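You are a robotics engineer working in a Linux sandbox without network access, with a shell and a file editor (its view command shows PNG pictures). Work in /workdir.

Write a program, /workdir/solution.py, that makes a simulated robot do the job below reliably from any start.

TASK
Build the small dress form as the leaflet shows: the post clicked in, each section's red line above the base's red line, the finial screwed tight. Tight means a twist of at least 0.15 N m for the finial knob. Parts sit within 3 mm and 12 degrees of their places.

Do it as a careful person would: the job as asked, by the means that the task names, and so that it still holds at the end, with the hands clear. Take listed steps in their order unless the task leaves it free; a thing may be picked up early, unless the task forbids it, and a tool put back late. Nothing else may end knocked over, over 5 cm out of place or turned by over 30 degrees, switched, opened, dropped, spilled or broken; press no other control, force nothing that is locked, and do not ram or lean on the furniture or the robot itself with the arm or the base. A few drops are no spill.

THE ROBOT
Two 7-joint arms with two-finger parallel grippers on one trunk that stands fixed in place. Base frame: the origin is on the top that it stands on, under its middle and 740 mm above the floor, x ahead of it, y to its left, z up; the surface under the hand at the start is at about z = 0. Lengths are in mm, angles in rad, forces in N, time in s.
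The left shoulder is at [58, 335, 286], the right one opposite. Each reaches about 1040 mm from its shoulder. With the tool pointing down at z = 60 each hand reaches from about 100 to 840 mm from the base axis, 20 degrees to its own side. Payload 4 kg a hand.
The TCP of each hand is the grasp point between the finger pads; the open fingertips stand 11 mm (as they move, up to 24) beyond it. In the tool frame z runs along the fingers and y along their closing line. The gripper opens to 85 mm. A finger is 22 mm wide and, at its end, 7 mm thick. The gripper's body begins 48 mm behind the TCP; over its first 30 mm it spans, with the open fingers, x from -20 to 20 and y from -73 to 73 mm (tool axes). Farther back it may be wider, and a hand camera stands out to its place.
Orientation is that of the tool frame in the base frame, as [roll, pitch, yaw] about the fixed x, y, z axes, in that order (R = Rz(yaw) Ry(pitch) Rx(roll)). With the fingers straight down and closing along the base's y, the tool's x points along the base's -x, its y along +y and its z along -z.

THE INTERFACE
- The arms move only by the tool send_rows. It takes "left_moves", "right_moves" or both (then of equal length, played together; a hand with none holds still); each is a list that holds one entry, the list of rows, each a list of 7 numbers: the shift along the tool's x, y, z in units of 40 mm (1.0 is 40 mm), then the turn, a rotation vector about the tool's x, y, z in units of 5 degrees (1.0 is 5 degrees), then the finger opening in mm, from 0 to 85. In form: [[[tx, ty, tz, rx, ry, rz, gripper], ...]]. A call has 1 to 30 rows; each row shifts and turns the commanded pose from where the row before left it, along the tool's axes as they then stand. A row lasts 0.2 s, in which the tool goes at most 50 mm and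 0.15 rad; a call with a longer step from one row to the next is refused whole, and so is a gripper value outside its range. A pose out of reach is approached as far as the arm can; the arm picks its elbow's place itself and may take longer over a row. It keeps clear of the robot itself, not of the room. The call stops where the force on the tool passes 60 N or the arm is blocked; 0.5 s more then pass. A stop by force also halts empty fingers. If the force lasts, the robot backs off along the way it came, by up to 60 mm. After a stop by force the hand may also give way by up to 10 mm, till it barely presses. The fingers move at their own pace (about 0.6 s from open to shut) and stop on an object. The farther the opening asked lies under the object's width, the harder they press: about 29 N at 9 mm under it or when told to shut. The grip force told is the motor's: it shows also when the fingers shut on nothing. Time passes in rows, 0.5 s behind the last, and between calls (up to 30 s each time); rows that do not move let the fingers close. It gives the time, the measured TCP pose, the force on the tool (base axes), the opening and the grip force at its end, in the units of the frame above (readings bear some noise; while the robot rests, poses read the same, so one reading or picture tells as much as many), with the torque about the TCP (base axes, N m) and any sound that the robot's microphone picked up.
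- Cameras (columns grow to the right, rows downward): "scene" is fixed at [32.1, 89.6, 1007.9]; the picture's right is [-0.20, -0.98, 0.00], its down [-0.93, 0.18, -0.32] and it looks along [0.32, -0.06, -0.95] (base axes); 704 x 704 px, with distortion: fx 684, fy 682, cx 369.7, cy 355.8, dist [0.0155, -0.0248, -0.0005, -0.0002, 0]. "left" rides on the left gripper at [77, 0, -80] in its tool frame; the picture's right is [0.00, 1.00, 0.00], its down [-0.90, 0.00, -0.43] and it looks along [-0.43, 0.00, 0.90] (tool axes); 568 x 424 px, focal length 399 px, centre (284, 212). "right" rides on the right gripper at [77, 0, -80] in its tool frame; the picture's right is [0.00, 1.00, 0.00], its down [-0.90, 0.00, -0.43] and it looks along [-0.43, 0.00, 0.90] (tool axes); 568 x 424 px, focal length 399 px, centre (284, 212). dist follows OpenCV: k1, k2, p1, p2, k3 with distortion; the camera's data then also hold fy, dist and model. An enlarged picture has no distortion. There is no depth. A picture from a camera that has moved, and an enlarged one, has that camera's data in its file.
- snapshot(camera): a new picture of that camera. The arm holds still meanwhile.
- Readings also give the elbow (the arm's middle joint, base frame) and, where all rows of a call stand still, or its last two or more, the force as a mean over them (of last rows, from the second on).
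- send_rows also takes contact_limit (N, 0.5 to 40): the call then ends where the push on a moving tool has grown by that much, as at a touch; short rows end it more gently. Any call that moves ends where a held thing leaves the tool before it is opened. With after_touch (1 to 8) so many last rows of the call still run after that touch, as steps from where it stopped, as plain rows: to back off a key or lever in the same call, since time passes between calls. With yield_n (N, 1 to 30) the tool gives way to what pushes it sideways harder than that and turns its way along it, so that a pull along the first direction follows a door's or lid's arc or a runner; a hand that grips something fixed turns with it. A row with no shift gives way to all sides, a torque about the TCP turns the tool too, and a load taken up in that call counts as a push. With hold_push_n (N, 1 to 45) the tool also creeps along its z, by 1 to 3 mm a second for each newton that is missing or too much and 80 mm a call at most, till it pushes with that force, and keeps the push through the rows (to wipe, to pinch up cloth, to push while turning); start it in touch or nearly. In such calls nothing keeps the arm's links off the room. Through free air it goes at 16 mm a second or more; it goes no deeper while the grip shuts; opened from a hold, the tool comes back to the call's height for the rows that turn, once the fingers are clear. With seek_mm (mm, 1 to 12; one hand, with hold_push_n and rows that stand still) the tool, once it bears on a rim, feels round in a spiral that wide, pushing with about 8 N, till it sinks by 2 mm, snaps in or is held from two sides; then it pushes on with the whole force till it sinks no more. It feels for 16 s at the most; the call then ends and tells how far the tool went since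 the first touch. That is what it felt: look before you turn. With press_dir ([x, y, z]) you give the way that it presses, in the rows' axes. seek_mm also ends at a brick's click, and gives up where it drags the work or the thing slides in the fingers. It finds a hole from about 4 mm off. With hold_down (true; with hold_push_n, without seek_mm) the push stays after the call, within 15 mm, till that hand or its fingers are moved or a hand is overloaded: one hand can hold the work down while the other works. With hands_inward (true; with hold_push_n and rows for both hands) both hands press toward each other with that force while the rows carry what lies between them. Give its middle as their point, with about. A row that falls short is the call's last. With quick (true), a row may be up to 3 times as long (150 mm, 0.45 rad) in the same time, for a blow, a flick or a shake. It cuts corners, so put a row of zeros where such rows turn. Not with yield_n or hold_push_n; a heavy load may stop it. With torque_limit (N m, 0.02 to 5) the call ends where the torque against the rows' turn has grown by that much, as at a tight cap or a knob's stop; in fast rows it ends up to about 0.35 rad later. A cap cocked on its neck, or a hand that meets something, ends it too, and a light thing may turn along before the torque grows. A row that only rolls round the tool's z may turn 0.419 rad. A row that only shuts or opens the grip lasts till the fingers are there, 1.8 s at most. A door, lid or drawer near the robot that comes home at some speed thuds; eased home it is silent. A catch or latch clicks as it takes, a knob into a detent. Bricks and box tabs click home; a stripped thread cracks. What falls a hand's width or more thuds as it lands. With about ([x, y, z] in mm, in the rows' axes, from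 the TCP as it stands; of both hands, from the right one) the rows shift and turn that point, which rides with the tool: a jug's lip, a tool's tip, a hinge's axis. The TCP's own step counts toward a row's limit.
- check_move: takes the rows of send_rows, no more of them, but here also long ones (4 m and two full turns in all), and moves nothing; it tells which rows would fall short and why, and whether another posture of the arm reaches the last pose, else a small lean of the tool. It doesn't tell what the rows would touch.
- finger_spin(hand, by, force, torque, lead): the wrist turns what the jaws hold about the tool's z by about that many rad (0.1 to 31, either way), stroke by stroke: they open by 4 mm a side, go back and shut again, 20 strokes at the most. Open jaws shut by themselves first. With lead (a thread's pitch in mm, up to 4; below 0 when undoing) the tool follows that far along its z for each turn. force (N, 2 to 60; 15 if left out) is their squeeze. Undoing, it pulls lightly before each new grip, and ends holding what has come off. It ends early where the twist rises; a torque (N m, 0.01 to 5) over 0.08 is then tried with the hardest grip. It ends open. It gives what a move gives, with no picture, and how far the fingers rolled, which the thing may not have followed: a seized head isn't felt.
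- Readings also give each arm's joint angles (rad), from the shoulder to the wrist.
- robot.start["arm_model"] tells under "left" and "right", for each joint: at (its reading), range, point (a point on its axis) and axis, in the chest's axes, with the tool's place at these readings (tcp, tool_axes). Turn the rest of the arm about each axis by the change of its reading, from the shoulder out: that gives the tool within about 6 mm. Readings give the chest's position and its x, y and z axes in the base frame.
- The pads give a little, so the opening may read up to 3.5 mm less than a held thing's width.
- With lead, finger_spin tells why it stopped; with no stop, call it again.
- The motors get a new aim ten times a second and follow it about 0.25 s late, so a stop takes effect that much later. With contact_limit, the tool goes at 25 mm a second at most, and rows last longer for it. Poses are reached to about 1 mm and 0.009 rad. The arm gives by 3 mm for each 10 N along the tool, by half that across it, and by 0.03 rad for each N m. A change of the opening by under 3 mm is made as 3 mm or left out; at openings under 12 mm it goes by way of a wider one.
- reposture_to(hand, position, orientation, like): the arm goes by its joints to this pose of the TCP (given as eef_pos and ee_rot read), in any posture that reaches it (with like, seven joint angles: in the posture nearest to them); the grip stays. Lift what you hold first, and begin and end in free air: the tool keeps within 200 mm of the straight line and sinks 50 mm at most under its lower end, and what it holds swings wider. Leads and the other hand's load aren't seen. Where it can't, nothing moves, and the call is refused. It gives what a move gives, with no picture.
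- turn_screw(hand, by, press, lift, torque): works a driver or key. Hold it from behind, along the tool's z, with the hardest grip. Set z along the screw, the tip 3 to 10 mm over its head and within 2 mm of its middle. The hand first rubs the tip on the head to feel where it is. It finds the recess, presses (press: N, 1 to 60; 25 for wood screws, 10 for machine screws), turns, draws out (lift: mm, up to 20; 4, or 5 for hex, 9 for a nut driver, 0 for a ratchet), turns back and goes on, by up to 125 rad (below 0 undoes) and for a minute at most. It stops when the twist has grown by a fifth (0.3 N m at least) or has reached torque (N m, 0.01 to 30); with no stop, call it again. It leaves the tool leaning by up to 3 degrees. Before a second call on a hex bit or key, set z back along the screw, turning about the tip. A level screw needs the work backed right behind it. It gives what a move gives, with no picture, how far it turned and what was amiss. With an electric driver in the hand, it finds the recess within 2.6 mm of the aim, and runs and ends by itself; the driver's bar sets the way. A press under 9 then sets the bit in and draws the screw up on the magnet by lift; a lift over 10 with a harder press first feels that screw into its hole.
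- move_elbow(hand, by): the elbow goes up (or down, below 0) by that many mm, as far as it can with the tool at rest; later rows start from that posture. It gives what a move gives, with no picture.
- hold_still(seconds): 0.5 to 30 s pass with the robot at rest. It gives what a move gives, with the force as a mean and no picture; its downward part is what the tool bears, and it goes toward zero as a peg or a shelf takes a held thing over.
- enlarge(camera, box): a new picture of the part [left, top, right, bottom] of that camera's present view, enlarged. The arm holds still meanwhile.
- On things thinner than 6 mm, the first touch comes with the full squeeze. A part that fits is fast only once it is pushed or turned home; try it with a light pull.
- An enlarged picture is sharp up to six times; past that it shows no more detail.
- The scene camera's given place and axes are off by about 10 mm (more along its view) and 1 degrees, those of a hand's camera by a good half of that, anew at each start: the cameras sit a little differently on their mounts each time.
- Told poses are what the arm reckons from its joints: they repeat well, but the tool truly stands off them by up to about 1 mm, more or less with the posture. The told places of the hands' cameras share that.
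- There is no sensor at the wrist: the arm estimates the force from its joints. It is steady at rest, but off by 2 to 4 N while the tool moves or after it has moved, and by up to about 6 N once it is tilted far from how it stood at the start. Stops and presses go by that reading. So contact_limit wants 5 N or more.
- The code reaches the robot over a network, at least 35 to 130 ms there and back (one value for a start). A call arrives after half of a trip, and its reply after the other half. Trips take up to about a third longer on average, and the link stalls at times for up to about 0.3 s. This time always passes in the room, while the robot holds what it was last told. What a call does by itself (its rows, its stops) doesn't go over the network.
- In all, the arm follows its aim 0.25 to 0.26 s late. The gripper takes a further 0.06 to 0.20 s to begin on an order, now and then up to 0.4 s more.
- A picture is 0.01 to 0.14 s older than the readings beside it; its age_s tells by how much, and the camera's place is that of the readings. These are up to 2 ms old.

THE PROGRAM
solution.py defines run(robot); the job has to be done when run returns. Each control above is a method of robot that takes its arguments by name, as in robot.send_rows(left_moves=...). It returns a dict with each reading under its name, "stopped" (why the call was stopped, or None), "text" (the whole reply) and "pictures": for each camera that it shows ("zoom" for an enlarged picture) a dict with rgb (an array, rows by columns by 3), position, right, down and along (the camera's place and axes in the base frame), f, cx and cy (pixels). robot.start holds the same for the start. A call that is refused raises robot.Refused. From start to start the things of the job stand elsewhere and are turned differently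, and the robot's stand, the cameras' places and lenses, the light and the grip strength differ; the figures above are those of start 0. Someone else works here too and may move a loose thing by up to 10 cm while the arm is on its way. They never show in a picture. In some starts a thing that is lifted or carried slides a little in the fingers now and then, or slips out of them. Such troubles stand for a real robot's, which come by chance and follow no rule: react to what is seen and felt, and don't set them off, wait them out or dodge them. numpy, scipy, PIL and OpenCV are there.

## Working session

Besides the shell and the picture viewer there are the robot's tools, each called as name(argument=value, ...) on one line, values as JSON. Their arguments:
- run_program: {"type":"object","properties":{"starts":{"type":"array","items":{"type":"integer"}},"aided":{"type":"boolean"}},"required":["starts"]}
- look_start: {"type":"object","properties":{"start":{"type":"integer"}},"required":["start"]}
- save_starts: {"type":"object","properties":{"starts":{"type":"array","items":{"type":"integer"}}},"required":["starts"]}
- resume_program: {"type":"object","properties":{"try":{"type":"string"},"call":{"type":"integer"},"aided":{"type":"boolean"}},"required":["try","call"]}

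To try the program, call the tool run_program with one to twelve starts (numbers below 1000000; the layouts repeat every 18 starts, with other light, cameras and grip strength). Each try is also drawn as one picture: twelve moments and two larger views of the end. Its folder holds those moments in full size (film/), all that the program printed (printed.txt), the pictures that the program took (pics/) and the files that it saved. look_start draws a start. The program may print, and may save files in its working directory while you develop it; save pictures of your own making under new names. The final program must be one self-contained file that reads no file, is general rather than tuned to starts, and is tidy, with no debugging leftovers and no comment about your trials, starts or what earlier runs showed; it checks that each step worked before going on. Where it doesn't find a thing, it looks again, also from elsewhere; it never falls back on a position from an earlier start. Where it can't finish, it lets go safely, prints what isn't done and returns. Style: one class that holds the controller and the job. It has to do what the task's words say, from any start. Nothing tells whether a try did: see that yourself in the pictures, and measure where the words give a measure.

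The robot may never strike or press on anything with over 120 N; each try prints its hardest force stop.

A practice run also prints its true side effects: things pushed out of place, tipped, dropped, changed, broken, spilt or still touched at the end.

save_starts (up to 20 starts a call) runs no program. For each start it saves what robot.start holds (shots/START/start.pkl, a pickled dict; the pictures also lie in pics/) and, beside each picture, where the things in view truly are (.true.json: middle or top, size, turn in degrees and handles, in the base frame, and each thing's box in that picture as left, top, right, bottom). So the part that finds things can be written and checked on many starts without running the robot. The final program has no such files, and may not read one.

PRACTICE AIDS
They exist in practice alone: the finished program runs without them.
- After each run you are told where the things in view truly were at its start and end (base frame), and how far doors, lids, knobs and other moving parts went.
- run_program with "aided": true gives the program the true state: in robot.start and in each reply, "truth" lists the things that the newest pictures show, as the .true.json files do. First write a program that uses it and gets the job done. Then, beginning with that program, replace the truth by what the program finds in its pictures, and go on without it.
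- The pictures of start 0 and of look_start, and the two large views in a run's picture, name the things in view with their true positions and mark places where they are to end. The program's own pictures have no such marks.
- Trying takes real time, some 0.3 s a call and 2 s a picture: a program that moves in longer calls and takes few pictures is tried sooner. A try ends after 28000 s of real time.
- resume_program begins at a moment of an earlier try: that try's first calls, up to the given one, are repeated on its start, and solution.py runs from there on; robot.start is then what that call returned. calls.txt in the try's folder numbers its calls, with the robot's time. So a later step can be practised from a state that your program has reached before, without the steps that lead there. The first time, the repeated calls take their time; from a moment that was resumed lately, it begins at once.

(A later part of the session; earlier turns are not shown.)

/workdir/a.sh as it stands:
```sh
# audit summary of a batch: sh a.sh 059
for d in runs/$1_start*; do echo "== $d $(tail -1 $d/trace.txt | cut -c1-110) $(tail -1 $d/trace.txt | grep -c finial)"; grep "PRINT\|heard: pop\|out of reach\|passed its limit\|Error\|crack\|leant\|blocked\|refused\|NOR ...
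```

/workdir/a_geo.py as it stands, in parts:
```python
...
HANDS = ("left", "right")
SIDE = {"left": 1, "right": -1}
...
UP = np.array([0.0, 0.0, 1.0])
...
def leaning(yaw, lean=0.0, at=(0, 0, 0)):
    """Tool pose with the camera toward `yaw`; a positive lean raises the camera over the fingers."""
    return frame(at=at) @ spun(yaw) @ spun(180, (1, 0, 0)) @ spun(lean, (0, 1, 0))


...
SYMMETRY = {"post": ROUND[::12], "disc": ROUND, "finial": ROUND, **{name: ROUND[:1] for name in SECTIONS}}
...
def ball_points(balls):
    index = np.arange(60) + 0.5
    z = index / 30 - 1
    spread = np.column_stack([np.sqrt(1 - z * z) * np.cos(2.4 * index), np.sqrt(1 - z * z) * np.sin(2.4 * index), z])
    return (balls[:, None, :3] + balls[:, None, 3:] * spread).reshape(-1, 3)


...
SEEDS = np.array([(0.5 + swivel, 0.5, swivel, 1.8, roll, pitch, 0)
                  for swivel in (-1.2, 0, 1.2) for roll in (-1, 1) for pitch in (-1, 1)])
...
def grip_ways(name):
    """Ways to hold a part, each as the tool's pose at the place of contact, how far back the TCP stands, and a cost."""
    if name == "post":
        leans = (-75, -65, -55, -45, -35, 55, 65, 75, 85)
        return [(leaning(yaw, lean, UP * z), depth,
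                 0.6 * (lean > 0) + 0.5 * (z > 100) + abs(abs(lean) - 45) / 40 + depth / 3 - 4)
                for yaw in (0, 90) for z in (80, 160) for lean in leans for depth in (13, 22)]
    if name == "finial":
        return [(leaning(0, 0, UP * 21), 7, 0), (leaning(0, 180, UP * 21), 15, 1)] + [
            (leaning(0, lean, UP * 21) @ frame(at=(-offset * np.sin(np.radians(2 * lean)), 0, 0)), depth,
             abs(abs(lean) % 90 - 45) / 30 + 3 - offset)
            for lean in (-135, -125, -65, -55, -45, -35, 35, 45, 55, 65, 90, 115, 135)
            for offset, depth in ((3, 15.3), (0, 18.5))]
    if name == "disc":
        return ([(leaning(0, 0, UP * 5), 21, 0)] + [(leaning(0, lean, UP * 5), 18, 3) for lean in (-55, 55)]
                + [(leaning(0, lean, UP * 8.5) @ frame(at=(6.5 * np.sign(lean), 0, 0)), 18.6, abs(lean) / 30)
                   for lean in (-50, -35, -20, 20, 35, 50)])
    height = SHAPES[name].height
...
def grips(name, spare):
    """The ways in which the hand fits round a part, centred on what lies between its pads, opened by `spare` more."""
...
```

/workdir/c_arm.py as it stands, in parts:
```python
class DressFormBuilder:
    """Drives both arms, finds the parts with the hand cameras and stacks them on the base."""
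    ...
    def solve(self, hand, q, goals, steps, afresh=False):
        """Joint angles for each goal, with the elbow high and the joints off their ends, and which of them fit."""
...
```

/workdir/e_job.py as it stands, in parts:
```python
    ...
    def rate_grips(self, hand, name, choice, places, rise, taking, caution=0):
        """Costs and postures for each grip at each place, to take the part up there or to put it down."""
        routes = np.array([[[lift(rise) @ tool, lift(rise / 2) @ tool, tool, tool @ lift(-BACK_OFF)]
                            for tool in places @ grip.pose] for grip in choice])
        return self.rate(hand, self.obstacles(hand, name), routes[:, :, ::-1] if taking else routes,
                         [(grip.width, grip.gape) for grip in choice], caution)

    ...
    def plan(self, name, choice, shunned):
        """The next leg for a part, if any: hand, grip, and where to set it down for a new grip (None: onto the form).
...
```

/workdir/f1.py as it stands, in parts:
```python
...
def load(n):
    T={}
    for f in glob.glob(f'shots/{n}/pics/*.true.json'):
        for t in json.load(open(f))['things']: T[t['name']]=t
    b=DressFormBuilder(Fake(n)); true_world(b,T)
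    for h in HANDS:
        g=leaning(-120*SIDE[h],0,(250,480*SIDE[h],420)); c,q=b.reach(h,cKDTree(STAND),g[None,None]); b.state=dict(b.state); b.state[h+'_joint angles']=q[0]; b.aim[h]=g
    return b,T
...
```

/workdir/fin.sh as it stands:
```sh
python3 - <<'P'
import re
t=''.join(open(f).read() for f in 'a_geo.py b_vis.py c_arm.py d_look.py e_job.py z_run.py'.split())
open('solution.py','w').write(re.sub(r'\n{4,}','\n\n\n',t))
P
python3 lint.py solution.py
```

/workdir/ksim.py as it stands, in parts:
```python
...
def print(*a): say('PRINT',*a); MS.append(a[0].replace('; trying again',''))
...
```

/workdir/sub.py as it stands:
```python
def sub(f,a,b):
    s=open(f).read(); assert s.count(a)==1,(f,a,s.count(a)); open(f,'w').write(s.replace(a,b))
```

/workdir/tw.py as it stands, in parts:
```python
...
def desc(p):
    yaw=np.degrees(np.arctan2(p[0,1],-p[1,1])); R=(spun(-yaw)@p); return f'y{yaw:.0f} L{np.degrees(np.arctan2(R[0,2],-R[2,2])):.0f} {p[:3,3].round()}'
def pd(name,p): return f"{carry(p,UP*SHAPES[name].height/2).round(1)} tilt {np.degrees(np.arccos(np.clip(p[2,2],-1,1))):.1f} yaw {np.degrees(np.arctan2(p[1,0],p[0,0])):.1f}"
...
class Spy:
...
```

run_program(starts=[134,132,133,129,131,139,130,126,152,150,140,127], aided=true)

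```text
start 134: the program ran to its end; ended at 1518 s after 625 calls; force stops 0; side effects: none; picture: runs/059_start134/film.png
truly, at the start (base frame, mm): dress form base middle [215.0, 55.0, 14.0], turned 165.0 degrees; hip section middle [187.0, 439.0, 32.0], turned -38.0 degrees; waist section middle [332.0, 260.0, 32.0], turned 20.0 degrees; bust section middle [200.0, 261.0, 30.0], turned -29.0 degrees; shoulder section middle [410.0, 388.0, 24.0], turned 141.0 degrees; neck disc middle [218.0, -160.0, 14.0], turned -104.0 degrees; form post middle [297.0, -190.0, 27.0], turned 0.0 degrees; finial knob middle [158.0, -173.0, 22.0], turned -118.0 degrees; dress form leaflet middle [514.0, 76.0, 133.0], turned -89.0 degrees; post parts board middle [252.0, -190.0, 14.0], turned -90.0 degrees; blue sample shorts middle [250.0, 593.0, 31.0], its own corners (two of the hem, then the upper outer ends) [[208.0, 553.0, 1.0], [335.0, 581.0, 2.0], [300.0, 630.0, 2.0], [164.0, 640.0, 1.0]], the middle of its top edge [253.0, 701.0, 4.0], 23% lying open; torso parts board middle [256.0, 329.0, 5.0], turned -94.0 degrees
truly, at the end (base frame, mm): dress form base middle [215.0, 55.0, 14.0], turned 165.0 degrees; hip section middle [215.0, 54.0, 77.0], turned 163.0 degrees; waist section middle [215.0, 55.0, 122.0], turned 161.0 degrees; bust section middle [216.0, 57.0, 165.0], turned 165.0 degrees; shoulder section middle [216.0, 55.0, 210.0], turned 164.0 degrees; neck disc middle [215.0, 55.0, 239.0], turned -87.0 degrees; form post middle [215.0, 55.0, 132.0], turned -17.0 degrees; finial knob middle [215.0, 55.0, 261.0], turned 18.0 degrees; blue sample shorts middle [250.0, 593.0, 31.0], its own corners (two of the hem, then the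 upper outer ends) [[208.0, 553.0, 1.0], [335.0, 581.0, 2.0], [300.0, 630.0, 2.0], [164.0, 640.0, 1.0]], the middle of its top edge [253.0, 701.0, 4.0], 23% lying open; torso parts board middle [256.0, 329.0, 5.0], turned -94.0 degrees

start 132: the program ran to its end; ended at 1617 s after 682 calls; force stops 0; side effects: none; picture: runs/059_start132/film.png
truly, at the start (base frame, mm): dress form base middle [370.0, 59.0, 14.0], turned -98.0 degrees; hip section middle [304.0, 314.0, 32.0], turned -101.0 degrees; waist section middle [402.0, 251.0, 32.0], turned 24.0 degrees; bust section middle [210.0, 267.0, 26.0], turned -114.0 degrees; shoulder section middle [462.0, 372.0, 31.0], turned 4.0 degrees; neck disc middle [452.0, -65.0, 12.0], turned -66.0 degrees; form post middle [411.0, -199.0, 27.0], turned 9.0 degrees; finial knob middle [289.0, -325.0, 22.0], turned 85.0 degrees; torso parts board middle [340.0, 298.0, 5.0], turned -90.0 degrees; dress form leaflet middle [609.0, 70.0, 133.0], turned -87.0 degrees; blue sample shorts middle [349.0, 593.0, 31.0], its own corners (two of the hem, then the upper outer ends) [[308.0, 553.0, 1.0], [435.0, 581.0, 2.0], [399.0, 630.0, 2.0], [264.0, 640.0, 1.0]], the middle of its top edge [353.0, 701.0, 4.0], 23% lying open; post parts board middle [366.0, -206.0, 14.0], turned -81.0 degrees
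truly, at the end (base frame, mm): dress form base middle [371.0, 60.0, 14.0], turned -100.0 degrees; hip section middle [372.0, 59.0, 77.0], turned -105.0 degrees; waist section middle [370.0, 60.0, 122.0], turned -102.0 degrees; bust section middle [368.0, 61.0, 165.0], turned -102.0 degrees; shoulder section middle [370.0, 61.0, 210.0], turned -102.0 degrees; neck disc middle [371.0, 60.0, 239.0], turned -38.0 degrees; form post middle [371.0, 60.0, 132.0], turned 78.0 degrees; finial knob middle [371.0, 60.0, 261.0], turned 64.0 degrees; blue sample shorts middle [349.0, 593.0, 31.0], its own corners (two of the hem, then the upper outer ends) [[308.0, 553.0, 1.0], [435.0, 581.0, 2.0], [399.0, 630.0, 2.0], [264.0, 640.0, 1.0]], the middle of its top edge [353.0, 701.0, 4.0], 23% lying open

start 133: the program ran to its end; ended at 1621 s after 670 calls; force stops 0; side effects: none; picture: runs/059_start133/film.png
truly, at the start (base frame, mm): dress form base middle [319.0, 8.0, 14.0], turned -97.0 degrees; hip section middle [333.0, 249.0, 32.0], turned 84.0 degrees; waist section middle [426.0, 203.0, 29.0], turned 98.0 degrees; bust section middle [166.0, 201.0, 26.0], turned -19.0 degrees; shoulder section middle [340.0, 358.0, 33.0], turned 97.0 degrees; neck disc middle [299.0, -209.0, 14.0], turned -74.0 degrees; form post middle [347.0, -240.0, 27.0], turned 0.0 degrees; dress form leaflet middle [562.0, 10.0, 133.0], turned -90.0 degrees; torso parts board middle [302.0, 260.0, 5.0], turned -90.0 degrees; post parts board middle [302.0, -240.0, 14.0], turned -90.0 degrees; blue sample shorts middle [299.0, 543.0, 31.0], its own corners (two of the hem, then the upper outer ends) [[258.0, 503.0, 1.0], [385.0, 531.0, 2.0], [349.0, 580.0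, 2.0], [214.0, 590.0, 1.0]], the middle of its top edge [303.0, 651.0, 4.0], 23% lying open
truly, at the end (base frame, mm): dress form base middle [319.0, 8.0, 14.0], turned -97.0 degrees; hip section middle [320.0, 8.0, 77.0], turned -98.0 degrees; waist section middle [318.0, 8.0, 122.0], turned -101.0 degrees; bust section middle [316.0, 9.0, 165.0], turned -99.0 degrees; shoulder section middle [318.0, 8.0, 210.0], turned -100.0 degrees; neck disc middle [318.0, 8.0, 239.0], turned 10.0 degrees; form post middle [319.0, 8.0, 132.0], turned 80.0 degrees; finial knob middle [319.0, 8.0, 261.0], turned 147.0 degrees; blue sample shorts middle [299.0, 543.0, 31.0], its own corners (two of the hem, then the upper outer ends) [[258.0, 503.0, 1.0], [385.0, 531.0, 2.0], [349.0, 580.0, 2.0], [214.0, 590.0, 1.0]], the middle of its top edge [303.0, 651.0, 4.0], 23% lying open

start 129: the program ran to its end; ended at 2268 s after 906 calls; force stops 0; side effects: form finial is still touched; picture: runs/059_start129/film.png
truly, at the start (base frame, mm): dress form base middle [221.0, -95.0, 14.0], turned 166.0 degrees; hip section middle [214.0, 281.0, 32.0], turned -2.0 degrees; waist section middle [316.0, 118.0, 32.0], turned -99.0 degrees; bust section middle [201.0, 90.0, 30.0], turned -25.0 degrees; shoulder section middle [351.0, 247.0, 33.0], turned 17.0 degrees; neck disc middle [212.0, -306.0, 14.0], turned 145.0 degrees; form post middle [275.0, -344.0, 27.0], turned 1.0 degrees; finial knob middle [171.0, -444.0, 22.0], turned 145.0 degrees; dress form leaflet middle [484.0, -108.0, 133.0], turned -88.0 degrees; torso parts board middle [252.0, 160.0, 5.0], turned -90.0 degrees; post parts board middle [230.0, -345.0, 14.0], turned -89.0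 degrees; blue sample shorts middle [249.0, 443.0, 31.0], its own corners (two of the hem, then the upper outer ends) [[208.0, 403.0, 1.0], [335.0, 431.0, 2.0], [300.0, 480.0, 2.0], [164.0, 490.0, 1.0]], the middle of its top edge [253.0, 551.0, 4.0], 23% lying open
truly, at the end (base frame, mm): dress form base middle [221.0, -95.0, 14.0], turned 166.0 degrees; hip section middle [220.0, -96.0, 77.0], turned 169.0 degrees; waist section middle [221.0, -95.0, 122.0], turned 168.0 degrees; bust section middle [221.0, -93.0, 165.0], turned 171.0 degrees; shoulder section middle [220.0, -95.0, 210.0], turned 169.0 degrees; neck disc middle [221.0, -94.0, 239.0], turned -131.0 degrees; form post middle [221.0, -95.0, 132.0], turned -11.0 degrees; finial knob middle [122.0, -331.0, 19.0], turned -9.0 degrees; blue sample shorts middle [249.0, 443.0, 31.0], its own corners (two of the hem, then the upper outer ends) [[208.0, 403.0, 1.0], [335.0, 431.0, 2.0], [300.0, 480.0, 2.0], [164.0, 490.0, 1.0]], the middle of its top edge [253.0, 551.0, 4.0], 23% lying open; post parts board middle [232.0, -345.0, 14.0], turned -89.0 degrees

start 131: the program ran to its end; ended at 1691 s after 704 calls; force stops 0; side effects: none; picture: runs/059_start131/film.png
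truly, at the start (base frame, mm): dress form base middle [198.0, -42.0, 14.0], turned -164.0 degrees; hip section middle [228.0, 337.0, 32.0], turned 61.0 degrees; waist section middle [289.0, 147.0, 32.0], turned -50.0 degrees; bust section middle [182.0, 150.0, 30.0], turned 75.0 degrees; shoulder section middle [376.0, 286.0, 31.0], turned -153.0 degrees; neck disc middle [171.0, -382.0, 11.0], turned 93.0 degrees; form post middle [328.0, -333.0, 27.0], turned -6.0 degrees; finial knob middle [198.0, -320.0, 22.0], turned 26.0 degrees; dress form leaflet middle [518.0, -33.0, 133.0], turned -90.0 degrees; torso parts board middle [252.0, 210.0, 5.0], turned -90.0 degrees; post parts board middle [283.0, -329.0, 14.0], turned -96.0 degrees
truly, at the end (base frame, mm): dress form base middle [198.0, -42.0, 14.0], turned -164.0 degrees; hip section middle [198.0, -43.0, 77.0], turned -166.0 degrees; waist section middle [198.0, -43.0, 122.0], turned -167.0 degrees; bust section middle [197.0, -40.0, 165.0], turned -166.0 degrees; shoulder section middle [198.0, -42.0, 210.0], turned -165.0 degrees; neck disc middle [198.0, -42.0, 239.0], turned 140.0 degrees; finial knob middle [198.0, -42.0, 261.0], turned 15.0 degrees; blue sample shorts middle [249.0, 493.0, 31.0], its own corners (two of the hem, then the upper outer ends) [[208.0, 453.0, 1.0], [335.0, 481.0, 2.0], [299.0, 530.0, 2.0], [164.0, 540.0, 1.0]], the middle of its top edge [253.0, 601.0, 4.0], 23% lying open; post parts board middle [284.0, -329.0, 14.0], turned -96.0 degrees

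start 139: the program ran to its end; ended at 1507 s after 641 calls; force stops 0; side effects: none; picture: runs/059_start139/film.png
truly, at the start (base frame, mm): dress form base middle [255.0, 12.0, 14.0], turned -104.0 degrees; hip section middle [256.0, 220.0, 32.0], turned 70.0 degrees; waist section middle [351.0, 213.0, 32.0], turned 172.0 degrees; bust section middle [124.0, 204.0, 27.0], turned 66.0 degrees; shoulder section middle [338.0, 383.0, 33.0], turned -143.0 degrees; neck disc middle [163.0, -277.0, 14.0], turned -153.0 degrees; form post middle [293.0, -249.0, 27.0], turned -3.0 degrees; finial knob middle [342.0, -205.0, 22.0], turned -68.0 degrees; dress form leaflet middle [504.0, -69.0, 133.0], turned -89.0 degrees; blue sample shorts middle [250.0, 543.0, 31.0], its own corners (two of the hem, then the upper outer ends) [[208.0, 503.0, 1.0], [335.0, 531.0, 2.0], [300.0, 580.0, 2.0], [164.0, 590.0, 1.0]], the middle of its top edge [253.0, 651.0, 4.0], 23% lying open; torso parts board middle [252.0, 260.0, 5.0], turned -90.0 degrees; post parts board middle [248.0, -246.0, 14.0], turned -93.0 degrees
truly, at the end (base frame, mm): dress form base middle [255.0, 12.0, 14.0], turned -104.0 degrees; hip section middle [256.0, 11.0, 77.0], turned -106.0 degrees; waist section middle [254.0, 11.0, 122.0], turned -107.0 degrees; bust section middle [252.0, 12.0, 165.0], turned -107.0 degrees; shoulder section middle [255.0, 11.0, 210.0], turned -106.0 degrees; neck disc middle [255.0, 11.0, 239.0], turned -122.0 degrees; finial knob middle [255.0, 12.0, 261.0], turned -82.0 degrees; blue sample shorts middle [250.0, 543.0, 31.0], its own corners (two of the hem, then the upper outer ends) [[208.0, 503.0, 1.0], [335.0, 531.0, 2.0],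 [300.0, 580.0, 2.0], [164.0, 590.0, 1.0]], the middle of its top edge [253.0, 651.0, 4.0], 23% lying open

start 130: the program ran to its end; ended at 2628 s after 1148 calls; force stops 0; side effects: none; picture: runs/059_start130/film.png
truly, at the start (base frame, mm): dress form base middle [356.0, -33.0, 14.0], turned -102.0 degrees; hip section middle [203.0, 288.0, 32.0], turned 80.0 degrees; waist section middle [369.0, 165.0, 32.0], turned -99.0 degrees; bust section middle [194.0, 169.0, 29.0], turned -178.0 degrees; shoulder section middle [402.0, 292.0, 33.0], turned -7.0 degrees; neck disc middle [218.0, -180.0, 14.0], turned -25.0 degrees; form post middle [321.0, -329.0, 27.0], turned -10.0 degrees; finial knob middle [452.0, -384.0, 14.0], turned 23.0 degrees; dress form leaflet middle [568.0, -55.0, 133.0], turned -89.0 degrees; torso parts board middle [307.0, 227.0, 5.0], turned -84.0 degrees; post parts board middle [277.0, -321.0, 14.0], turned -100.0 degrees; blue sample shorts middle [299.0, 493.0, 31.0], its own corners (two of the hem, then the upper outer ends) [[258.0, 453.0, 1.0], [385.0, 481.0, 2.0], [349.0, 530.0, 2.0], [214.0, 540.0, 1.0]], the middle of its top edge [303.0, 601.0, 4.0], 23% lying open
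truly, at the end (base frame, mm): dress form base middle [356.0, -33.0, 14.0], turned -102.0 degrees; hip section middle [357.0, -33.0, 77.0], turned -103.0 degrees; waist section middle [356.0, -33.0, 122.0], turned -102.0 degrees; bust section middle [354.0, -32.0, 165.0], turned -103.0 degrees; shoulder section middle [356.0, -32.0, 210.0], turned -105.0 degrees; neck disc middle [356.0, -33.0, 239.0], turned -4.0 degrees; finial knob middle [356.0, -33.0, 261.0], turned -69.0 degrees; blue sample shorts middle [299.0, 493.0, 31.0], its own corners (two of the hem, then the upper outer ends) [[258.0, 453.0, 1.0], [385.0, 481.0, 2.0], [349.0, 530.0, 2.0], [214.0, 540.0, 1.0]], the middle of its top edge [303.0, 601.0, 4.0], 23% lying open

start 126: the program ran to its end; ended at 1428 s after 592 calls; force stops 0; side effects: none; picture: runs/059_start126/film.png
truly, at the start (base frame, mm): dress form base middle [397.0, 10.0, 14.0], turned 89.0 degrees; hip section middle [248.0, 357.0, 31.0], turned 27.0 degrees; waist section middle [417.0, 219.0, 32.0], turned -106.0 degrees; bust section middle [292.0, 233.0, 30.0], turned 61.0 degrees; shoulder section middle [490.0, 341.0, 30.0], turned 113.0 degrees; neck disc middle [276.0, -205.0, 14.0], turned 70.0 degrees; form post middle [407.0, -278.0, 27.0], turned -1.0 degrees; finial knob middle [332.0, -269.0, 22.0], turned 151.0 degrees; dress form leaflet middle [608.0, -21.0, 133.0], turned -87.0 degrees; torso parts board middle [363.0, 288.0, 5.0], turned -91.0 degrees; blue sample shorts middle [350.0, 543.0, 31.0], its own corners (two of the hem, then the upper outer ends) [[308.0, 503.0, 1.0], [435.0, 531.0, 2.0], [400.0, 580.0, 2.0], [264.0, 590.0, 1.0]], the middle of its top edge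 [353.0, 651.0, 4.0], 23% lying open; post parts board middle [362.0, -277.0, 14.0], turned -91.0 degrees
truly, at the end (base frame, mm): dress form base middle [397.0, 10.0, 14.0], turned 89.0 degrees; hip section middle [396.0, 10.0, 77.0], turned 86.0 degrees; waist section middle [398.0, 10.0, 122.0], turned 85.0 degrees; bust section middle [400.0, 10.0, 165.0], turned 86.0 degrees; shoulder section middle [398.0, 10.0, 210.0], turned 85.0 degrees; neck disc middle [398.0, 10.0, 239.0], turned -177.0 degrees; form post middle [397.0, 10.0, 132.0], turned 86.0 degrees; finial knob middle [397.0, 10.0, 261.0], turned 175.0 degrees; blue sample shorts middle [350.0, 543.0, 31.0], its own corners (two of the hem, then the upper outer ends) [[308.0, 503.0, 1.0], [435.0, 531.0, 2.0], [400.0, 580.0, 2.0], [264.0, 590.0, 1.0]], the middle of its top edge [353.0, 651.0, 4.0], 23% lying open

start 152: the program ran to its end; ended at 1559 s after 690 calls; force stops 0; side effects: none; picture: runs/059_start152/film.png
truly, at the start (base frame, mm): dress form base middle [215.0, 55.0, 14.0], turned 165.0 degrees; hip section middle [187.0, 439.0, 32.0], turned -38.0 degrees; waist section middle [332.0, 260.0, 32.0], turned 20.0 degrees; bust section middle [200.0, 261.0, 30.0], turned -29.0 degrees; shoulder section middle [410.0, 388.0, 24.0], turned 141.0 degrees; neck disc middle [218.0, -160.0, 14.0], turned -104.0 degrees; form post middle [297.0, -190.0, 27.0], turned 0.0 degrees; finial knob middle [158.0, -173.0, 22.0], turned -118.0 degrees; dress form leaflet middle [514.0, 76.0, 133.0], turned -89.0 degrees; torso parts board middle [256.0, 329.0, 5.0], turned -94.0 degrees; blue sample shorts middle [250.0, 593.0, 31.0], its own corners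 (two of the hem, then the upper outer ends) [[208.0, 553.0, 1.0], [335.0, 581.0, 2.0], [300.0, 630.0, 2.0], [164.0, 640.0, 1.0]], the middle of its top edge [253.0, 701.0, 4.0], 23% lying open; post parts board middle [252.0, -190.0, 14.0], turned -90.0 degrees
truly, at the end (base frame, mm): dress form base middle [215.0, 55.0, 14.0], turned 165.0 degrees; hip section middle [214.0, 54.0, 77.0], turned 163.0 degrees; waist section middle [215.0, 55.0, 122.0], turned 163.0 degrees; bust section middle [216.0, 57.0, 165.0], turned 163.0 degrees; shoulder section middle [215.0, 55.0, 210.0], turned 165.0 degrees; neck disc middle [215.0, 54.0, 239.0], turned -89.0 degrees; form post middle [215.0, 55.0, 132.0], turned 165.0 degrees; finial knob middle [215.0, 55.0, 261.0], turned -42.0 degrees; blue sample shorts middle [250.0, 593.0, 31.0], its own corners (two of the hem, then the upper outer ends) [[208.0, 553.0, 1.0], [335.0, 581.0, 2.0], [300.0, 630.0, 2.0], [164.0, 640.0, 1.0]], the middle of its top edge [253.0, 701.0, 4.0], 23% lying open; torso parts board middle [256.0, 329.0, 5.0], turned -94.0 degrees

start 150: the program ran to its end; ended at 1626 s after 678 calls; force stops 0; side effects: none; picture: runs/059_start150/film.png
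truly, at the start (base frame, mm): dress form base middle [370.0, 59.0, 14.0], turned -98.0 degrees; hip section middle [304.0, 313.0, 32.0], turned -101.0 degrees; waist section middle [402.0, 250.0, 32.0], turned 24.0 degrees; bust section middle [210.0, 267.0, 26.0], turned -115.0 degrees; shoulder section middle [463.0, 372.0, 31.0], turned 4.0 degrees; neck disc middle [452.0, -66.0, 12.0], turned -66.0 degrees; form post middle [411.0, -199.0, 27.0], turned 9.0 degrees; finial knob middle [289.0, -325.0, 22.0], turned 85.0 degrees; dress form leaflet middle [609.0, 70.0, 133.0], turned -87.0 degrees; torso parts board middle [340.0, 298.0, 5.0], turned -90.0 degrees; post parts board middle [366.0, -206.0, 14.0], turned -81.0 degrees; blue sample shorts middle [350.0, 593.0, 31.0], its own corners (two of the hem, then the upper outer ends) [[308.0, 553.0, 1.0], [435.0, 581.0, 2.0], [400.0, 630.0, 2.0], [264.0, 640.0, 1.0]], the middle of its top edge [353.0, 701.0, 4.0], 23% lying open
truly, at the end (base frame, mm): dress form base middle [370.0, 60.0, 14.0], turned -98.0 degrees; hip section middle [371.0, 60.0, 77.0], turned -104.0 degrees; waist section middle [370.0, 59.0, 122.0], turned -101.0 degrees; bust section middle [368.0, 61.0, 165.0], turned -101.0 degrees; shoulder section middle [370.0, 60.0, 210.0], turned -101.0 degrees; neck disc middle [369.0, 60.0, 239.0], turned -12.0 degrees; form post middle [370.0, 60.0, 132.0], turned 79.0 degrees; finial knob middle [370.0, 60.0, 261.0], turned 111.0 degrees; blue sample shorts middle [350.0, 593.0, 31.0], its own corners (two of the hem, then the upper outer ends) [[308.0, 553.0, 1.0], [435.0, 581.0, 2.0], [400.0, 630.0, 2.0], [264.0, 640.0, 1.0]], the middle of its top edge [353.0, 701.0, 4.0],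 23% lying open

start 140: the program ran to its end; ended at 2200 s after 992 calls; force stops 0; side effects: none; picture: runs/059_start140/film.png
truly, at the start (base frame, mm): dress form base middle [353.0, -133.0, 14.0], turned -17.0 degrees; hip section middle [427.0, 158.0, 32.0], turned 17.0 degrees; waist section middle [269.0, 115.0, 32.0], turned -170.0 degrees; bust section middle [319.0, 210.0, 30.0], turned 166.0 degrees; shoulder section middle [459.0, 252.0, 32.0], turned -173.0 degrees; neck disc middle [248.0, -347.0, 14.0], turned 108.0 degrees; form post middle [390.0, -387.0, 27.0], turned 3.0 degrees; finial knob middle [259.0, -474.0, 22.0], turned 165.0 degrees; dress form leaflet middle [605.0, -136.0, 133.0], turned -90.0 degrees; post parts board middle [345.0, -389.0, 14.0], turned -87.0 degrees; torso parts board middle [340.0, 128.0, 5.0], turned -92.0 degrees; blue sample shorts middle [349.0, 393.0, 31.0], its own corners (two of the hem, then the upper outer ends) [[308.0, 353.0, 1.0], [435.0, 381.0, 2.0], [400.0, 430.0, 2.0], [264.0, 440.0, 1.0]], the middle of its top edge [353.0, 501.0, 4.0], 23% lying open
truly, at the end (base frame, mm): dress form base middle [353.0, -133.0, 14.0], turned -17.0 degrees; hip section middle [355.0, -132.0, 77.0], turned -17.0 degrees; waist section middle [354.0, -134.0, 122.0], turned -18.0 degrees; bust section middle [352.0, -136.0, 165.0], turned -17.0 degrees; shoulder section middle [354.0, -134.0, 210.0], turned -19.0 degrees; neck disc middle [354.0, -133.0, 239.0], turned -110.0 degrees; form post middle [353.0, -133.0, 132.0], turned -17.0 degrees; finial knob middle [353.0, -133.0, 261.0], turned -116.0 degrees; blue sample shorts middle [349.0, 393.0, 31.0], its own corners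 (two of the hem, then the upper outer ends) [[308.0, 353.0, 1.0], [435.0, 381.0, 2.0], [400.0, 430.0, 2.0], [264.0, 440.0, 1.0]], the middle of its top edge [353.0, 501.0, 4.0], 23% lying open; post parts board middle [345.0, -389.0, 14.0], turned -87.0 degrees

start 127: the program ran to its end; ended at 1490 s after 604 calls; force stops 0; side effects: none; picture: runs/059_start127/film.png
truly, at the start (base frame, mm): dress form base middle [320.0, -50.0, 14.0], turned -94.0 degrees; hip section middle [194.0, 261.0, 32.0], turned 128.0 degrees; waist section middle [453.0, 209.0, 23.0], turned -98.0 degrees; bust section middle [191.0, 141.0, 30.0], turned -112.0 degrees; shoulder section middle [393.0, 322.0, 30.0], turned 122.0 degrees; neck disc middle [304.0, -376.0, 14.0], turned -88.0 degrees; form post middle [360.0, -335.0, 27.0], turned 0.0 degrees; dress form leaflet middle [542.0, -107.0, 133.0], turned -91.0 degrees; torso parts board middle [276.0, 195.0, 5.0], turned -85.0 degrees; post parts board middle [315.0, -335.0, 14.0], turned -90.0 degrees; blue sample shorts middle [300.0, 493.0, 31.0], its own corners (two of the hem, then the upper outer ends) [[258.0, 453.0, 1.0], [385.0, 481.0, 2.0], [350.0, 530.0, 2.0], [214.0, 540.0, 1.0]], the middle of its top edge [303.0, 601.0, 4.0], 23% lying open
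truly, at the end (base frame, mm): dress form base middle [320.0, -50.0, 14.0], turned -94.0 degrees; hip section middle [321.0, -50.0, 77.0], turned -96.0 degrees; waist section middle [320.0, -50.0, 122.0], turned -97.0 degrees; bust section middle [318.0, -50.0, 165.0], turned -96.0 degrees; shoulder section middle [320.0, -50.0, 210.0], turned -97.0 degrees; neck disc middle [320.0, -50.0, 239.0], turned -154.0 degrees; form post middle [320.0, -50.0, 132.0], turned 83.0 degrees; finial knob middle [320.0, -50.0, 261.0], turned -72.0 degrees; blue sample shorts middle [300.0, 493.0, 31.0], its own corners (two of the hem, then the upper outer ends) [[258.0, 453.0, 1.0], [385.0, 481.0, 2.0], [350.0, 530.0, 2.0], [214.0, 540.0, 1.0]], the middle of its top edge [303.0, 601.0, 4.0], 23% lying open
```

```bash
cd /workdir; sh a.sh 059; sh fin.sh >/dev/null
```

```text
== runs/059_start126 END audit {'stand': 58.7, 'arm': 31.3, 'joint': -0.2, 'room': 14.8} END calls 592 t 1427.9 cpu 184 ['post', 'h 1
== runs/059_start127 END audit {'stand': 34.9, 'arm': 17.1, 'joint': -1.3, 'room': 6.1} END calls 604 t 1489.9 cpu 219 ['post', 'hi 1
PRINT hip: it is no longer where it was; trying again
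== runs/059_start129 END audit {'stand': 26.6, 'arm': 11.9, 'joint': 2.8, 'room': 13.3} END calls 906 t 2267.8 cpu 569 ['post', 'hi 0
     ! refused reposture_to it found no way there; nothing moved
     ! refused reposture_to it found no way there; nothing moved
     ! refused reposture_to it found no way there; nothing moved
     ! refused reposture_to it found no way there; nothing moved
PRINT finial: it slipped out of the fingers; trying again
PRINT finial: no hand can grip it where it lies; trying again
PRINT finial: no hand can grip it where it lies; trying again
PRINT finial: no hand can grip it where it lies; trying again
PRINT finial: no hand can grip it where it lies; trying again
PRINT finial: no hand can grip it where it lies; trying again
== runs/059_start130 END audit {'stand': 30.2, 'arm': 15.5, 'joint': -0.7, 'room': 14.0} END calls 1148 t 2627.5 cpu 665 ['post', ' 1
PRINT hip: it slipped out of the fingers; trying again
PRINT disc: it slipped out of the fingers; trying again
PRINT finial: it slipped out of the fingers; trying again
== runs/059_start131 END audit {'stand': 38.6, 'arm': 7.8, 'joint': -0.6, 'room': 9.8} END calls 704 t 1690.5 cpu 234 ['post', 'hip 1
     ! refused reposture_to it found no way there; nothing moved
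     ! 176 368.0 send_rows ["right hand out of reach, approached as far as the arm can: row 3 (row 3: the arm would meet the robot's body; short by 3.0 mm and 0.0 rad)"]
     ! refused reposture_to it found no way there; nothing moved
     ! refused reposture_to it found no way there; nothing moved
== runs/059_start132 END audit {'stand': 53.0, 'arm': 11.6, 'joint': -0.6, 'room': 25.7} END calls 682 t 1616.5 cpu 227 ['post', 'h 1
PRINT waist: it is no longer where it was; trying again
== runs/059_start133 END audit {'stand': 36.9, 'arm': 61.5, 'joint': -0.7, 'room': 34.4} END calls 670 t 1620.5 cpu 206 ['post', 'h 1
PRINT finial: it slipped out of the fingers; trying again
== runs/059_start134 END audit {'stand': 24.7, 'arm': 19.0, 'joint': -0.4, 'room': 19.7} END calls 625 t 1517.6 cpu 204 ['post', 'h 1
== runs/059_start139 END audit {'stand': 17.6, 'arm': 73.0, 'joint': -1.1, 'room': 18.4} END calls 641 t 1507.4 cpu 193 ['post', 'h 1
== runs/059_start140 END audit {'stand': 47.6, 'arm': 30.4, 'joint': 9.6, 'room': 20.4} END calls 992 t 2199.5 cpu 364 ['post', 'hi 1
PRINT bust: it slipped out of the fingers; trying again
PRINT bust: it slipped out of the fingers; trying again
PRINT bust: it slipped out of the fingers; trying again
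PRINT shoulder: it slipped out of the fingers; trying again
== runs/059_start150 END audit {'stand': 47.1, 'arm': 49.5, 'joint': -1.3, 'room': 24.1} END calls 678 t 1625.8 cpu 260 ['post', 'h 1
PRINT hip: it is no longer where it was; trying again
     ! refused reposture_to it found no way there; nothing moved
== runs/059_start152 END audit {'stand': 21.0, 'arm': 6.5, 'joint': 11.0, 'room': 19.3} END calls 690 t 1558.9 cpu 216 ['post', 'hi 1
```

```bash
cd /workdir; cmp solution.py bak59/solution.py && echo "clean solution on disk"; awk '/install finial/{p=1} p' runs/059_start129/trace.txt | grep -v "    way\|NEAR" | cut -c1-170 | head -60; ls runs/059_start129/pics/*.png | tail -4
```

```text
clean solution on disk
[609 t1358] install finial
  plan right y0 L135 [-13.  -0.  12.] w 26.7 45 [ 187.2 -437.4   22.5] tilt 82.0 yaw -120.0
[611 t1365] take right finial . . 60
    fit 66 approach finial 2 0.88 [ 1.02 -2.6   1.44 -0.89  0.73  0.  ] [ 171.5 -441.6   21.4] tilt 93.3 yaw -38.2
    fit 67 approach finial 4 0.86 [ 0.26 -0.02  0.07 -0.02  0.05  0.  ] [ 171.5 -441.4   21.1] tilt 93.3 yaw -38.2
    jaws 0 26.4 26.9
    fit 68 check_hold finial 1 0.88 [ 4.38 -0.44  0.37 -0.56  8.94 -0.  ] [ 172.3 -441.6   76.5] tilt 102.3 yaw -37.8
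[628 t1418] bring . 60
    carry len 41 chord 18 z [94. 95.] max 95 joints 2.6
   -> bring .
    fit 69 check_hold finial 1 0.70 [ 1.76 -0.48  0.2  -0.42  6.07  0.  ] [ 186.5 -437.5   81.1] tilt 88.2 yaw -112.0
[632 t1424] set_down .
    steer True [ 195.61 -422.81   25.09] [0. 0. 0.] [-0.3, -1.2, 0.8]
     ! 634 1429.3 send_rows ['stopped in row 5 (right hand): contact']
     ! 636 1432.2 send_rows ['stopped in row 6 (right hand): contact']
    steer False [ 195.61 -422.81   15.09] [0.  0.  8.6] [-0.1, -0.6, 1.7]
    release [ 195.61 -422.81   23.67] [-0.1, -0.6, 1.7]
[638 t1435] search ['finial'] [ 196. -423.   20.]
[638 t1435] survey [ 260. -420.] 0 ['finial']
    rec finial 3 0.81 [ 188.4 -439.7   22.6] tilt 93.0 yaw 149.1
   -> survey ['finial']
   -> search True
  plan right y0 L55 [-14.   0.  27.] w 26.7 45 [ 204. -228.   26.] tilt 0.0 yaw 135.0
[653 t1466] take right finial . . 60
    fit 70 approach finial 2 0.85 [ 0.46 -0.49 -2.21 -0.14 -0.76 -0.  ] [ 189.1 -437.6   22.2] tilt 92.2 yaw -7.1
    fit 71 approach finial 4 0.84 [-0.01 -0.03 -0.05  0.22  0.05 -0.  ] [ 189.2 -437.4   21.8] tilt 89.0 yaw -40.4
    jaws 0 26.7 27.1
    fit 72 check_hold finial 1 0.90 [ 0.59 -0.24 -0.18  1.03 -2.02 -0.  ] [ 188.9 -437.9   82.1] tilt 86.9 yaw -60.9
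[669 t1505] bring . 60
    carry len 230 chord 210 z [97. 96.] max 97 joints 5.4
     ! 677 1520.8 send_rows ['stopped in row 5 (right hand): the held thing left the tool; the commanded pose is now the measured one']
PRINT finial: it slipped out of the fingers; trying again
[677 t1521] recover finial
    fit 73 recover base 2 0.61 [ 0.69  0.37  0.89 -0.01 -0.    0.16] [219.7 -95.6  14.9] tilt 0.0 yaw 166.0
[687 t1543] locate finial
    fit 74 locate finial 2 0.29 [-1.78  3.7   2.9  -9.93 -1.77 -0.  ] [220.5 -99.9 263.7] tilt 10.1 yaw 166.1
    fit 76 locate finial 2 0.28 [-1.69  3.54 -1.71 -9.77 -1.97 -0.  ] [220.5 -99.7 264.1] tilt 10.0 yaw 166.2
   -> locate False
[694 t1562] search ['finial'] [ 183. -247.   64.]
[694 t1562] survey [ 260. -247.] 0 ['finial']
    rec finial 3 0.67 [ 120.9 -333.3   22.7] tilt 165.8 yaw -98.4
   -> survey ['finial']
   -> search True
  no plan
  no plan
[711 t1596] shove finial
    jaws 0 0.0 22.0
PRINT finial: no hand can grip it where it lies; trying again
[712 t1628] recover finial
    fit 78 recover base 2 0.74 [-0.74 -0.49  0.7  -0.    0.    0.23] [220.5 -95.3  14.7] tilt 0.0 yaw 166.2
[721 t1652] locate finial
   -> locate False
[724 t1660] search ['finial'] [ 125. -334.   43.]
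[724 t1660] survey [ 260. -334.] 0 ['finial']
    rec finial 3 0.69 [ 121.  -333.3   22.4] tilt 165.2 yaw -145.4
   -> survey ['finial']
   -> search True
  no plan
  no plan
[737 t1681] shove finial
runs/059_start129/pics/966_right.png
runs/059_start129/pics/967_zoom.png
runs/059_start129/pics/970_right.png
runs/059_start129/pics/971_zoom.png
```

```bash
cd /workdir; python3 - <<'E'
import glob,cv2,numpy as np
fs=sorted(glob.glob('runs/059_start129/pics/*.png'))[-6:]
t=[cv2.resize(cv2.imread(f),(400,300)) for f in fs]
cv2.imwrite('v/f129.png',np.vstack([np.hstack(t[:3]),np.hstack(t[3:])]))
E
grep -c "no hand can grip" runs/059_start129/trace.txt; grep "PRINT" runs/059_start129/trace.txt | tail -2 | cut -c1-200; ls runs/059_start129 | tr '\n' ' '; cat off.sh
```

```text
8
PRINT finial: no hand can grip it where it lies; trying again
PRINT Stopped (finial: no hand can grip it where it lies). Not in place: finial.
calls.txt film film.png log0.png log1.png log2.png log3.png log4.png log5.png log6.png log7.png pics printed.txt solution.py state.pkl state_bust.pkl state_disc.pkl state_finial.pkl state_hip.pkl state_post.pkl state_shoulder.pkl state_waist.pkl trace.txt export OMP_NUM_THREADS=1 OPENBLAS_NUM_THREADS=1; cat a_geo.py b_vis.py c_arm.py d_look.py e_job.py tw.py "$1" > off_$$.py && shift && python3 off_$$.py "$@"; rm -f off_$$.py
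```

View /workdir/v/f129.png

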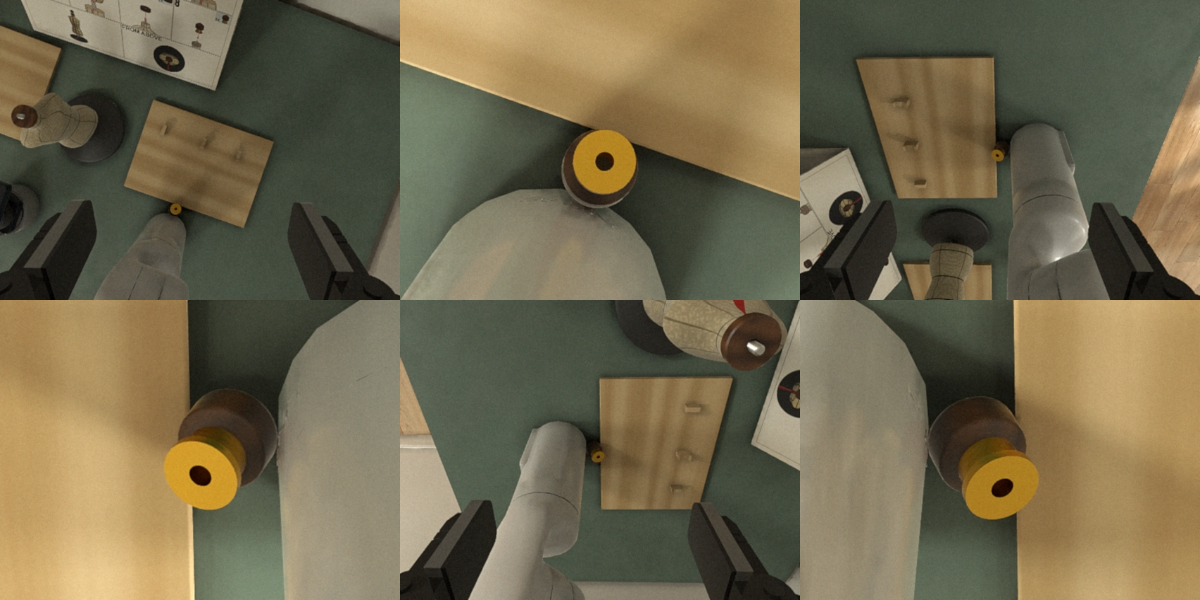

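```bash
cd /workdir; cat > f60.py <<'E'
import sys
class R:
    Refused=Exception
    start=pickle.load(open('/workdir/shots/3/start.pkl','rb'))
def stand(r0,r1):
    return ball_points(np.vstack([np.linspace((-19, 0, 110, 40), (-190, 0, 950, 40), 40),np.linspace((-150, 0, 870, 75), (-90, 0, 850, 75), 5),np.linspace((-40, 0, 105, 25), (50, 0, 105, 25), 5),np.linspace((0, 0, 0, 55), (0, 0, 60, 50), 3),*(np.linspace((60, y, 0, r0), (60, y, 290, r1), 20) for y in (-330, 330))]))
b=DressFormBuilder(Spy(R)); vars(b).update(pickle.load(open('/workdir/runs/059_start129/state.pkl','rb')))
for h in HANDS:
    g=leaning(0,0,(250,470*SIDE[h],430)); q,f=b.solve(h,SEEDS,np.repeat(g[None],len(SEEDS),0),25,True)
    b.state={**b.state,h+'_joint angles':q[f][0].tolist()}; b.aim[h]=g
print(pd('finial',b.poses['finial']))
for r0,r1 in ((55,50),(48,50),(46,46)):
    STAND=stand(r0,r1)
    for spare in (18,9):
        ch=grips('finial',spare)
        ok=[(h,desc(ch[i].pose),round(float(c),1)) for h in HANDS for i,c in enumerate(b.rate_grips(h,'finial',ch,b.poses['finial']@SYMMETRY['finial'],60,True)[0].min((1,2))) if np.isfinite(c)]
        print(r0,spare,ok)
print([(desc(g.pose),round(g.width,1)) for g in grips('finial',9)])
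E
sh off.sh f60.py
```

```text
[ 121.7 -332.7   17.2] tilt 158.2 yaw 35.8
55 18 []
55 9 []
48 18 []
48 9 []
46 18 []
46 9 []
[('y0 L0 [ 0.  0. 28.]', np.float64(26.7)), ('y0 L180 [-0. -0.  6.]', np.float64(26.7)), ('y0 L-135 [13. -0. 12.]', np.float64(26.7)), ('y0 L-135 [13. -0.  8.]', np.float64(26.7)), ('y0 L-125 [14. -0. 15.]', np.float64(26.7)), ('y0 L-125 [15. -0. 10.]', np.float64(26.7)), ('y0 L-65 [15.  0. 25.]', np.float64(26.7)), ('y0 L-65 [17.  0. 29.]', np.float64(26.7)), ('y0 L-55 [14.  0. 27.]', np.float64(26.7)), ('y0 L-55 [15.  0. 32.]', np.float64(26.6)), ('y0 L-45 [13.  0. 30.]', np.float64(26.7)), ('y0 L-45 [13.  0. 34.]', np.float64(26.6)), ('y0 L-35 [11.  0. 32.]', np.float64(26.7)), ('y0 L-35 [11.  0. 36.]', np.float64(26.6)), ('y0 L35 [-11.   0.  32.]', np.float64(26.7)), ('y0 L35 [-11.   0.  36.]', np.float64(26.6)), ('y0 L45 [-13.   0.  30.]', np.float64(26.7)), ('y0 L45 [-13.   0.  34.]', np.float64(26.6)), ('y0 L55 [-14.   0.  27.]', np.float64(26.7)), ('y0 L55 [-15.   0.  32.]', np.float64(26.6)), ('y0 L65 [-15.   0.  25.]', np.float64(26.7)), ('y0 L65 [-17.   0.  29.]', np.float64(26.7)), ('y0 L90 [-15.   0.  21.]', np.float64(26.7)), ('y0 L90 [-18.   0.  21.]', np.float64(26.7)), ('y0 L115 [-15.  -0.  17.]', np.float64(26.7)), ('y0 L115 [-17.  -0.  13.]', np.float64(26.7)), ('y0 L135 [-13.  -0.  12.]', np.float64(26.7)), ('y0 L135 [-13.  -0.   8.]', np.float64(26.7))]
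```

```bash
cd /workdir; grep -n 'if name == "finial":' -A7 a_geo.py; python3 - <<'E'
from sub import sub
sub('a_geo.py','''        return [(leaning(0, 0, UP * 21), 7, 0), (leaning(0, 180, UP * 21), 15, 1)] + [
''','''        by_the_foot = [(leaning(0, lean, UP * 2), 17, 6) for lean in (-155, -135, -110, 110, 135, 155, 180)]
        return [(leaning(0, 0, UP * 21), 7, 0), (leaning(0, 180, UP * 21), 15, 1), *by_the_foot] + [
''')
E
cat >> f60.py <<'E'
for r0,r1 in ((55,50),(48,50)):
    STAND=stand(r0,r1)
    for spare in (18,9):
        t0=time.process_time(); leg=b.plan('finial',grips('finial',spare),[])
        print(r0,spare,leg and (leg[0],desc(grips('finial',spare)[leg[1]].pose),pd('finial',leg[2])),round(time.process_time()-t0,1))
E
sed -i '/^print(\[(desc/d' f60.py; sh off.sh f60.py
```

```text
299:    if name == "finial":
300-        return [(leaning(0, 0, UP * 21), 7, 0), (leaning(0, 180, UP * 21), 15, 1)] + [
301-            (leaning(0, lean, UP * 21) @ frame(at=(-offset * np.sin(np.radians(2 * lean)), 0, 0)), depth,
302-             abs(abs(lean) % 90 - 45) / 30 + 3 - offset)
303-            for lean in (-135, -125, -65, -55, -45, -35, 35, 45, 55, 65, 90, 115, 135)
304-            for offset, depth in ((3, 15.3), (0, 18.5))]
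305-    if name == "disc":
306-        return ([(leaning(0, 0, UP * 5), 21, 0)] + [(leaning(0, lean, UP * 5), 18, 3) for lean in (-55, 55)]
[ 121.7 -332.7   17.2] tilt 158.2 yaw 35.8
55 18 [('left', 'y0 L-155 [  7.  -0. -13.]', 5.8), ('left', 'y0 L155 [ -7.  -0. -13.]', 5.7), ('right', 'y0 L-155 [  7.  -0. -13.]', 2.2), ('right', 'y0 L-135 [ 12.  -0. -10.]', 2.7), ('right', 'y0 L155 [ -7.  -0. -13.]', 2.0)]
55 9 [('left', 'y0 L-155 [  7.  -0. -13.]', 6.1), ('left', 'y0 L155 [ -7.  -0. -13.]', 6.1), ('right', 'y0 L-155 [  7.  -0. -13.]', 2.3), ('right', 'y0 L-135 [ 12.  -0. -10.]', 2.7), ('right', 'y0 L155 [ -7.  -0. -13.]', 2.0)]
48 18 [('left', 'y0 L-155 [  7.  -0. -13.]', 4.8), ('left', 'y0 L155 [ -7.  -0. -13.]', 4.8), ('left', 'y0 L180 [ -0.  -0. -15.]', 6.8), ('right', 'y0 L-155 [  7.  -0. -13.]', 1.4), ('right', 'y0 L-135 [ 12.  -0. -10.]', 1.6), ('right', 'y0 L155 [ -7.  -0. -13.]', 1.5)]
48 9 [('left', 'y0 L-155 [  7.  -0. -13.]', 2.8), ('left', 'y0 L-135 [ 12.  -0. -10.]', 3.0), ('left', 'y0 L155 [ -7.  -0. -13.]', 2.8), ('left', 'y0 L180 [ -0.  -0. -15.]', 6.8), ('right', 'y0 L-155 [  7.  -0. -13.]', 1.4), ('right', 'y0 L-135 [ 12.  -0. -10.]', 1.6), ('right', 'y0 L155 [ -7.  -0. -13.]', 1.5)]
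46 18 [('left', 'y0 L-155 [  7.  -0. -13.]', 2.8), ('left', 'y0 L-135 [ 12.  -0. -10.]', 3.2), ('left', 'y0 L155 [ -7.  -0. -13.]', 2.8), ('left', 'y0 L180 [ -0.  -0. -15.]', 6.1), ('right', 'y0 L-155 [  7.  -0. -13.]', 1.3), ('right', 'y0 L-135 [ 12.  -0. -10.]', 1.3), ('right', 'y0 L155 [ -7.  -0. -13.]', 1.1)]
46 9 [('left', 'y0 L-155 [  7.  -0. -13.]', 2.2), ('left', 'y0 L-135 [ 12.  -0. -10.]', 2.4), ('left', 'y0 L155 [ -7.  -0. -13.]', 2.2), ('left', 'y0 L180 [ -0.  -0. -15.]', 6.1), ('right', 'y0 L-155 [  7.  -0. -13.]', 1.3), ('right', 'y0 L-135 [ 12.  -0. -10.]', 1.4), ('right', 'y0 L155 [ -7.  -0. -13.]', 1.1)]
55 18 ('right', 'y0 L155 [ -7.  -0. -13.]', '[ 171.5 -227.1   24.8] tilt 142.0 yaw -161.9') 43.7
55 9 ('right', 'y0 L155 [ -7.  -0. -13.]', '[ 171.5 -227.1   24.8] tilt 142.0 yaw -161.9') 40.6
48 18 ('right', 'y0 L-155 [  7.  -0. -13.]', '[ 171.1 -227.5   24.8] tilt 142.0 yaw 71.9') 42.3
48 9 ('right', 'y0 L-155 [  7.  -0. -13.]', '[ 171.1 -227.5   24.8] tilt 142.0 yaw 71.9') 46.0
```

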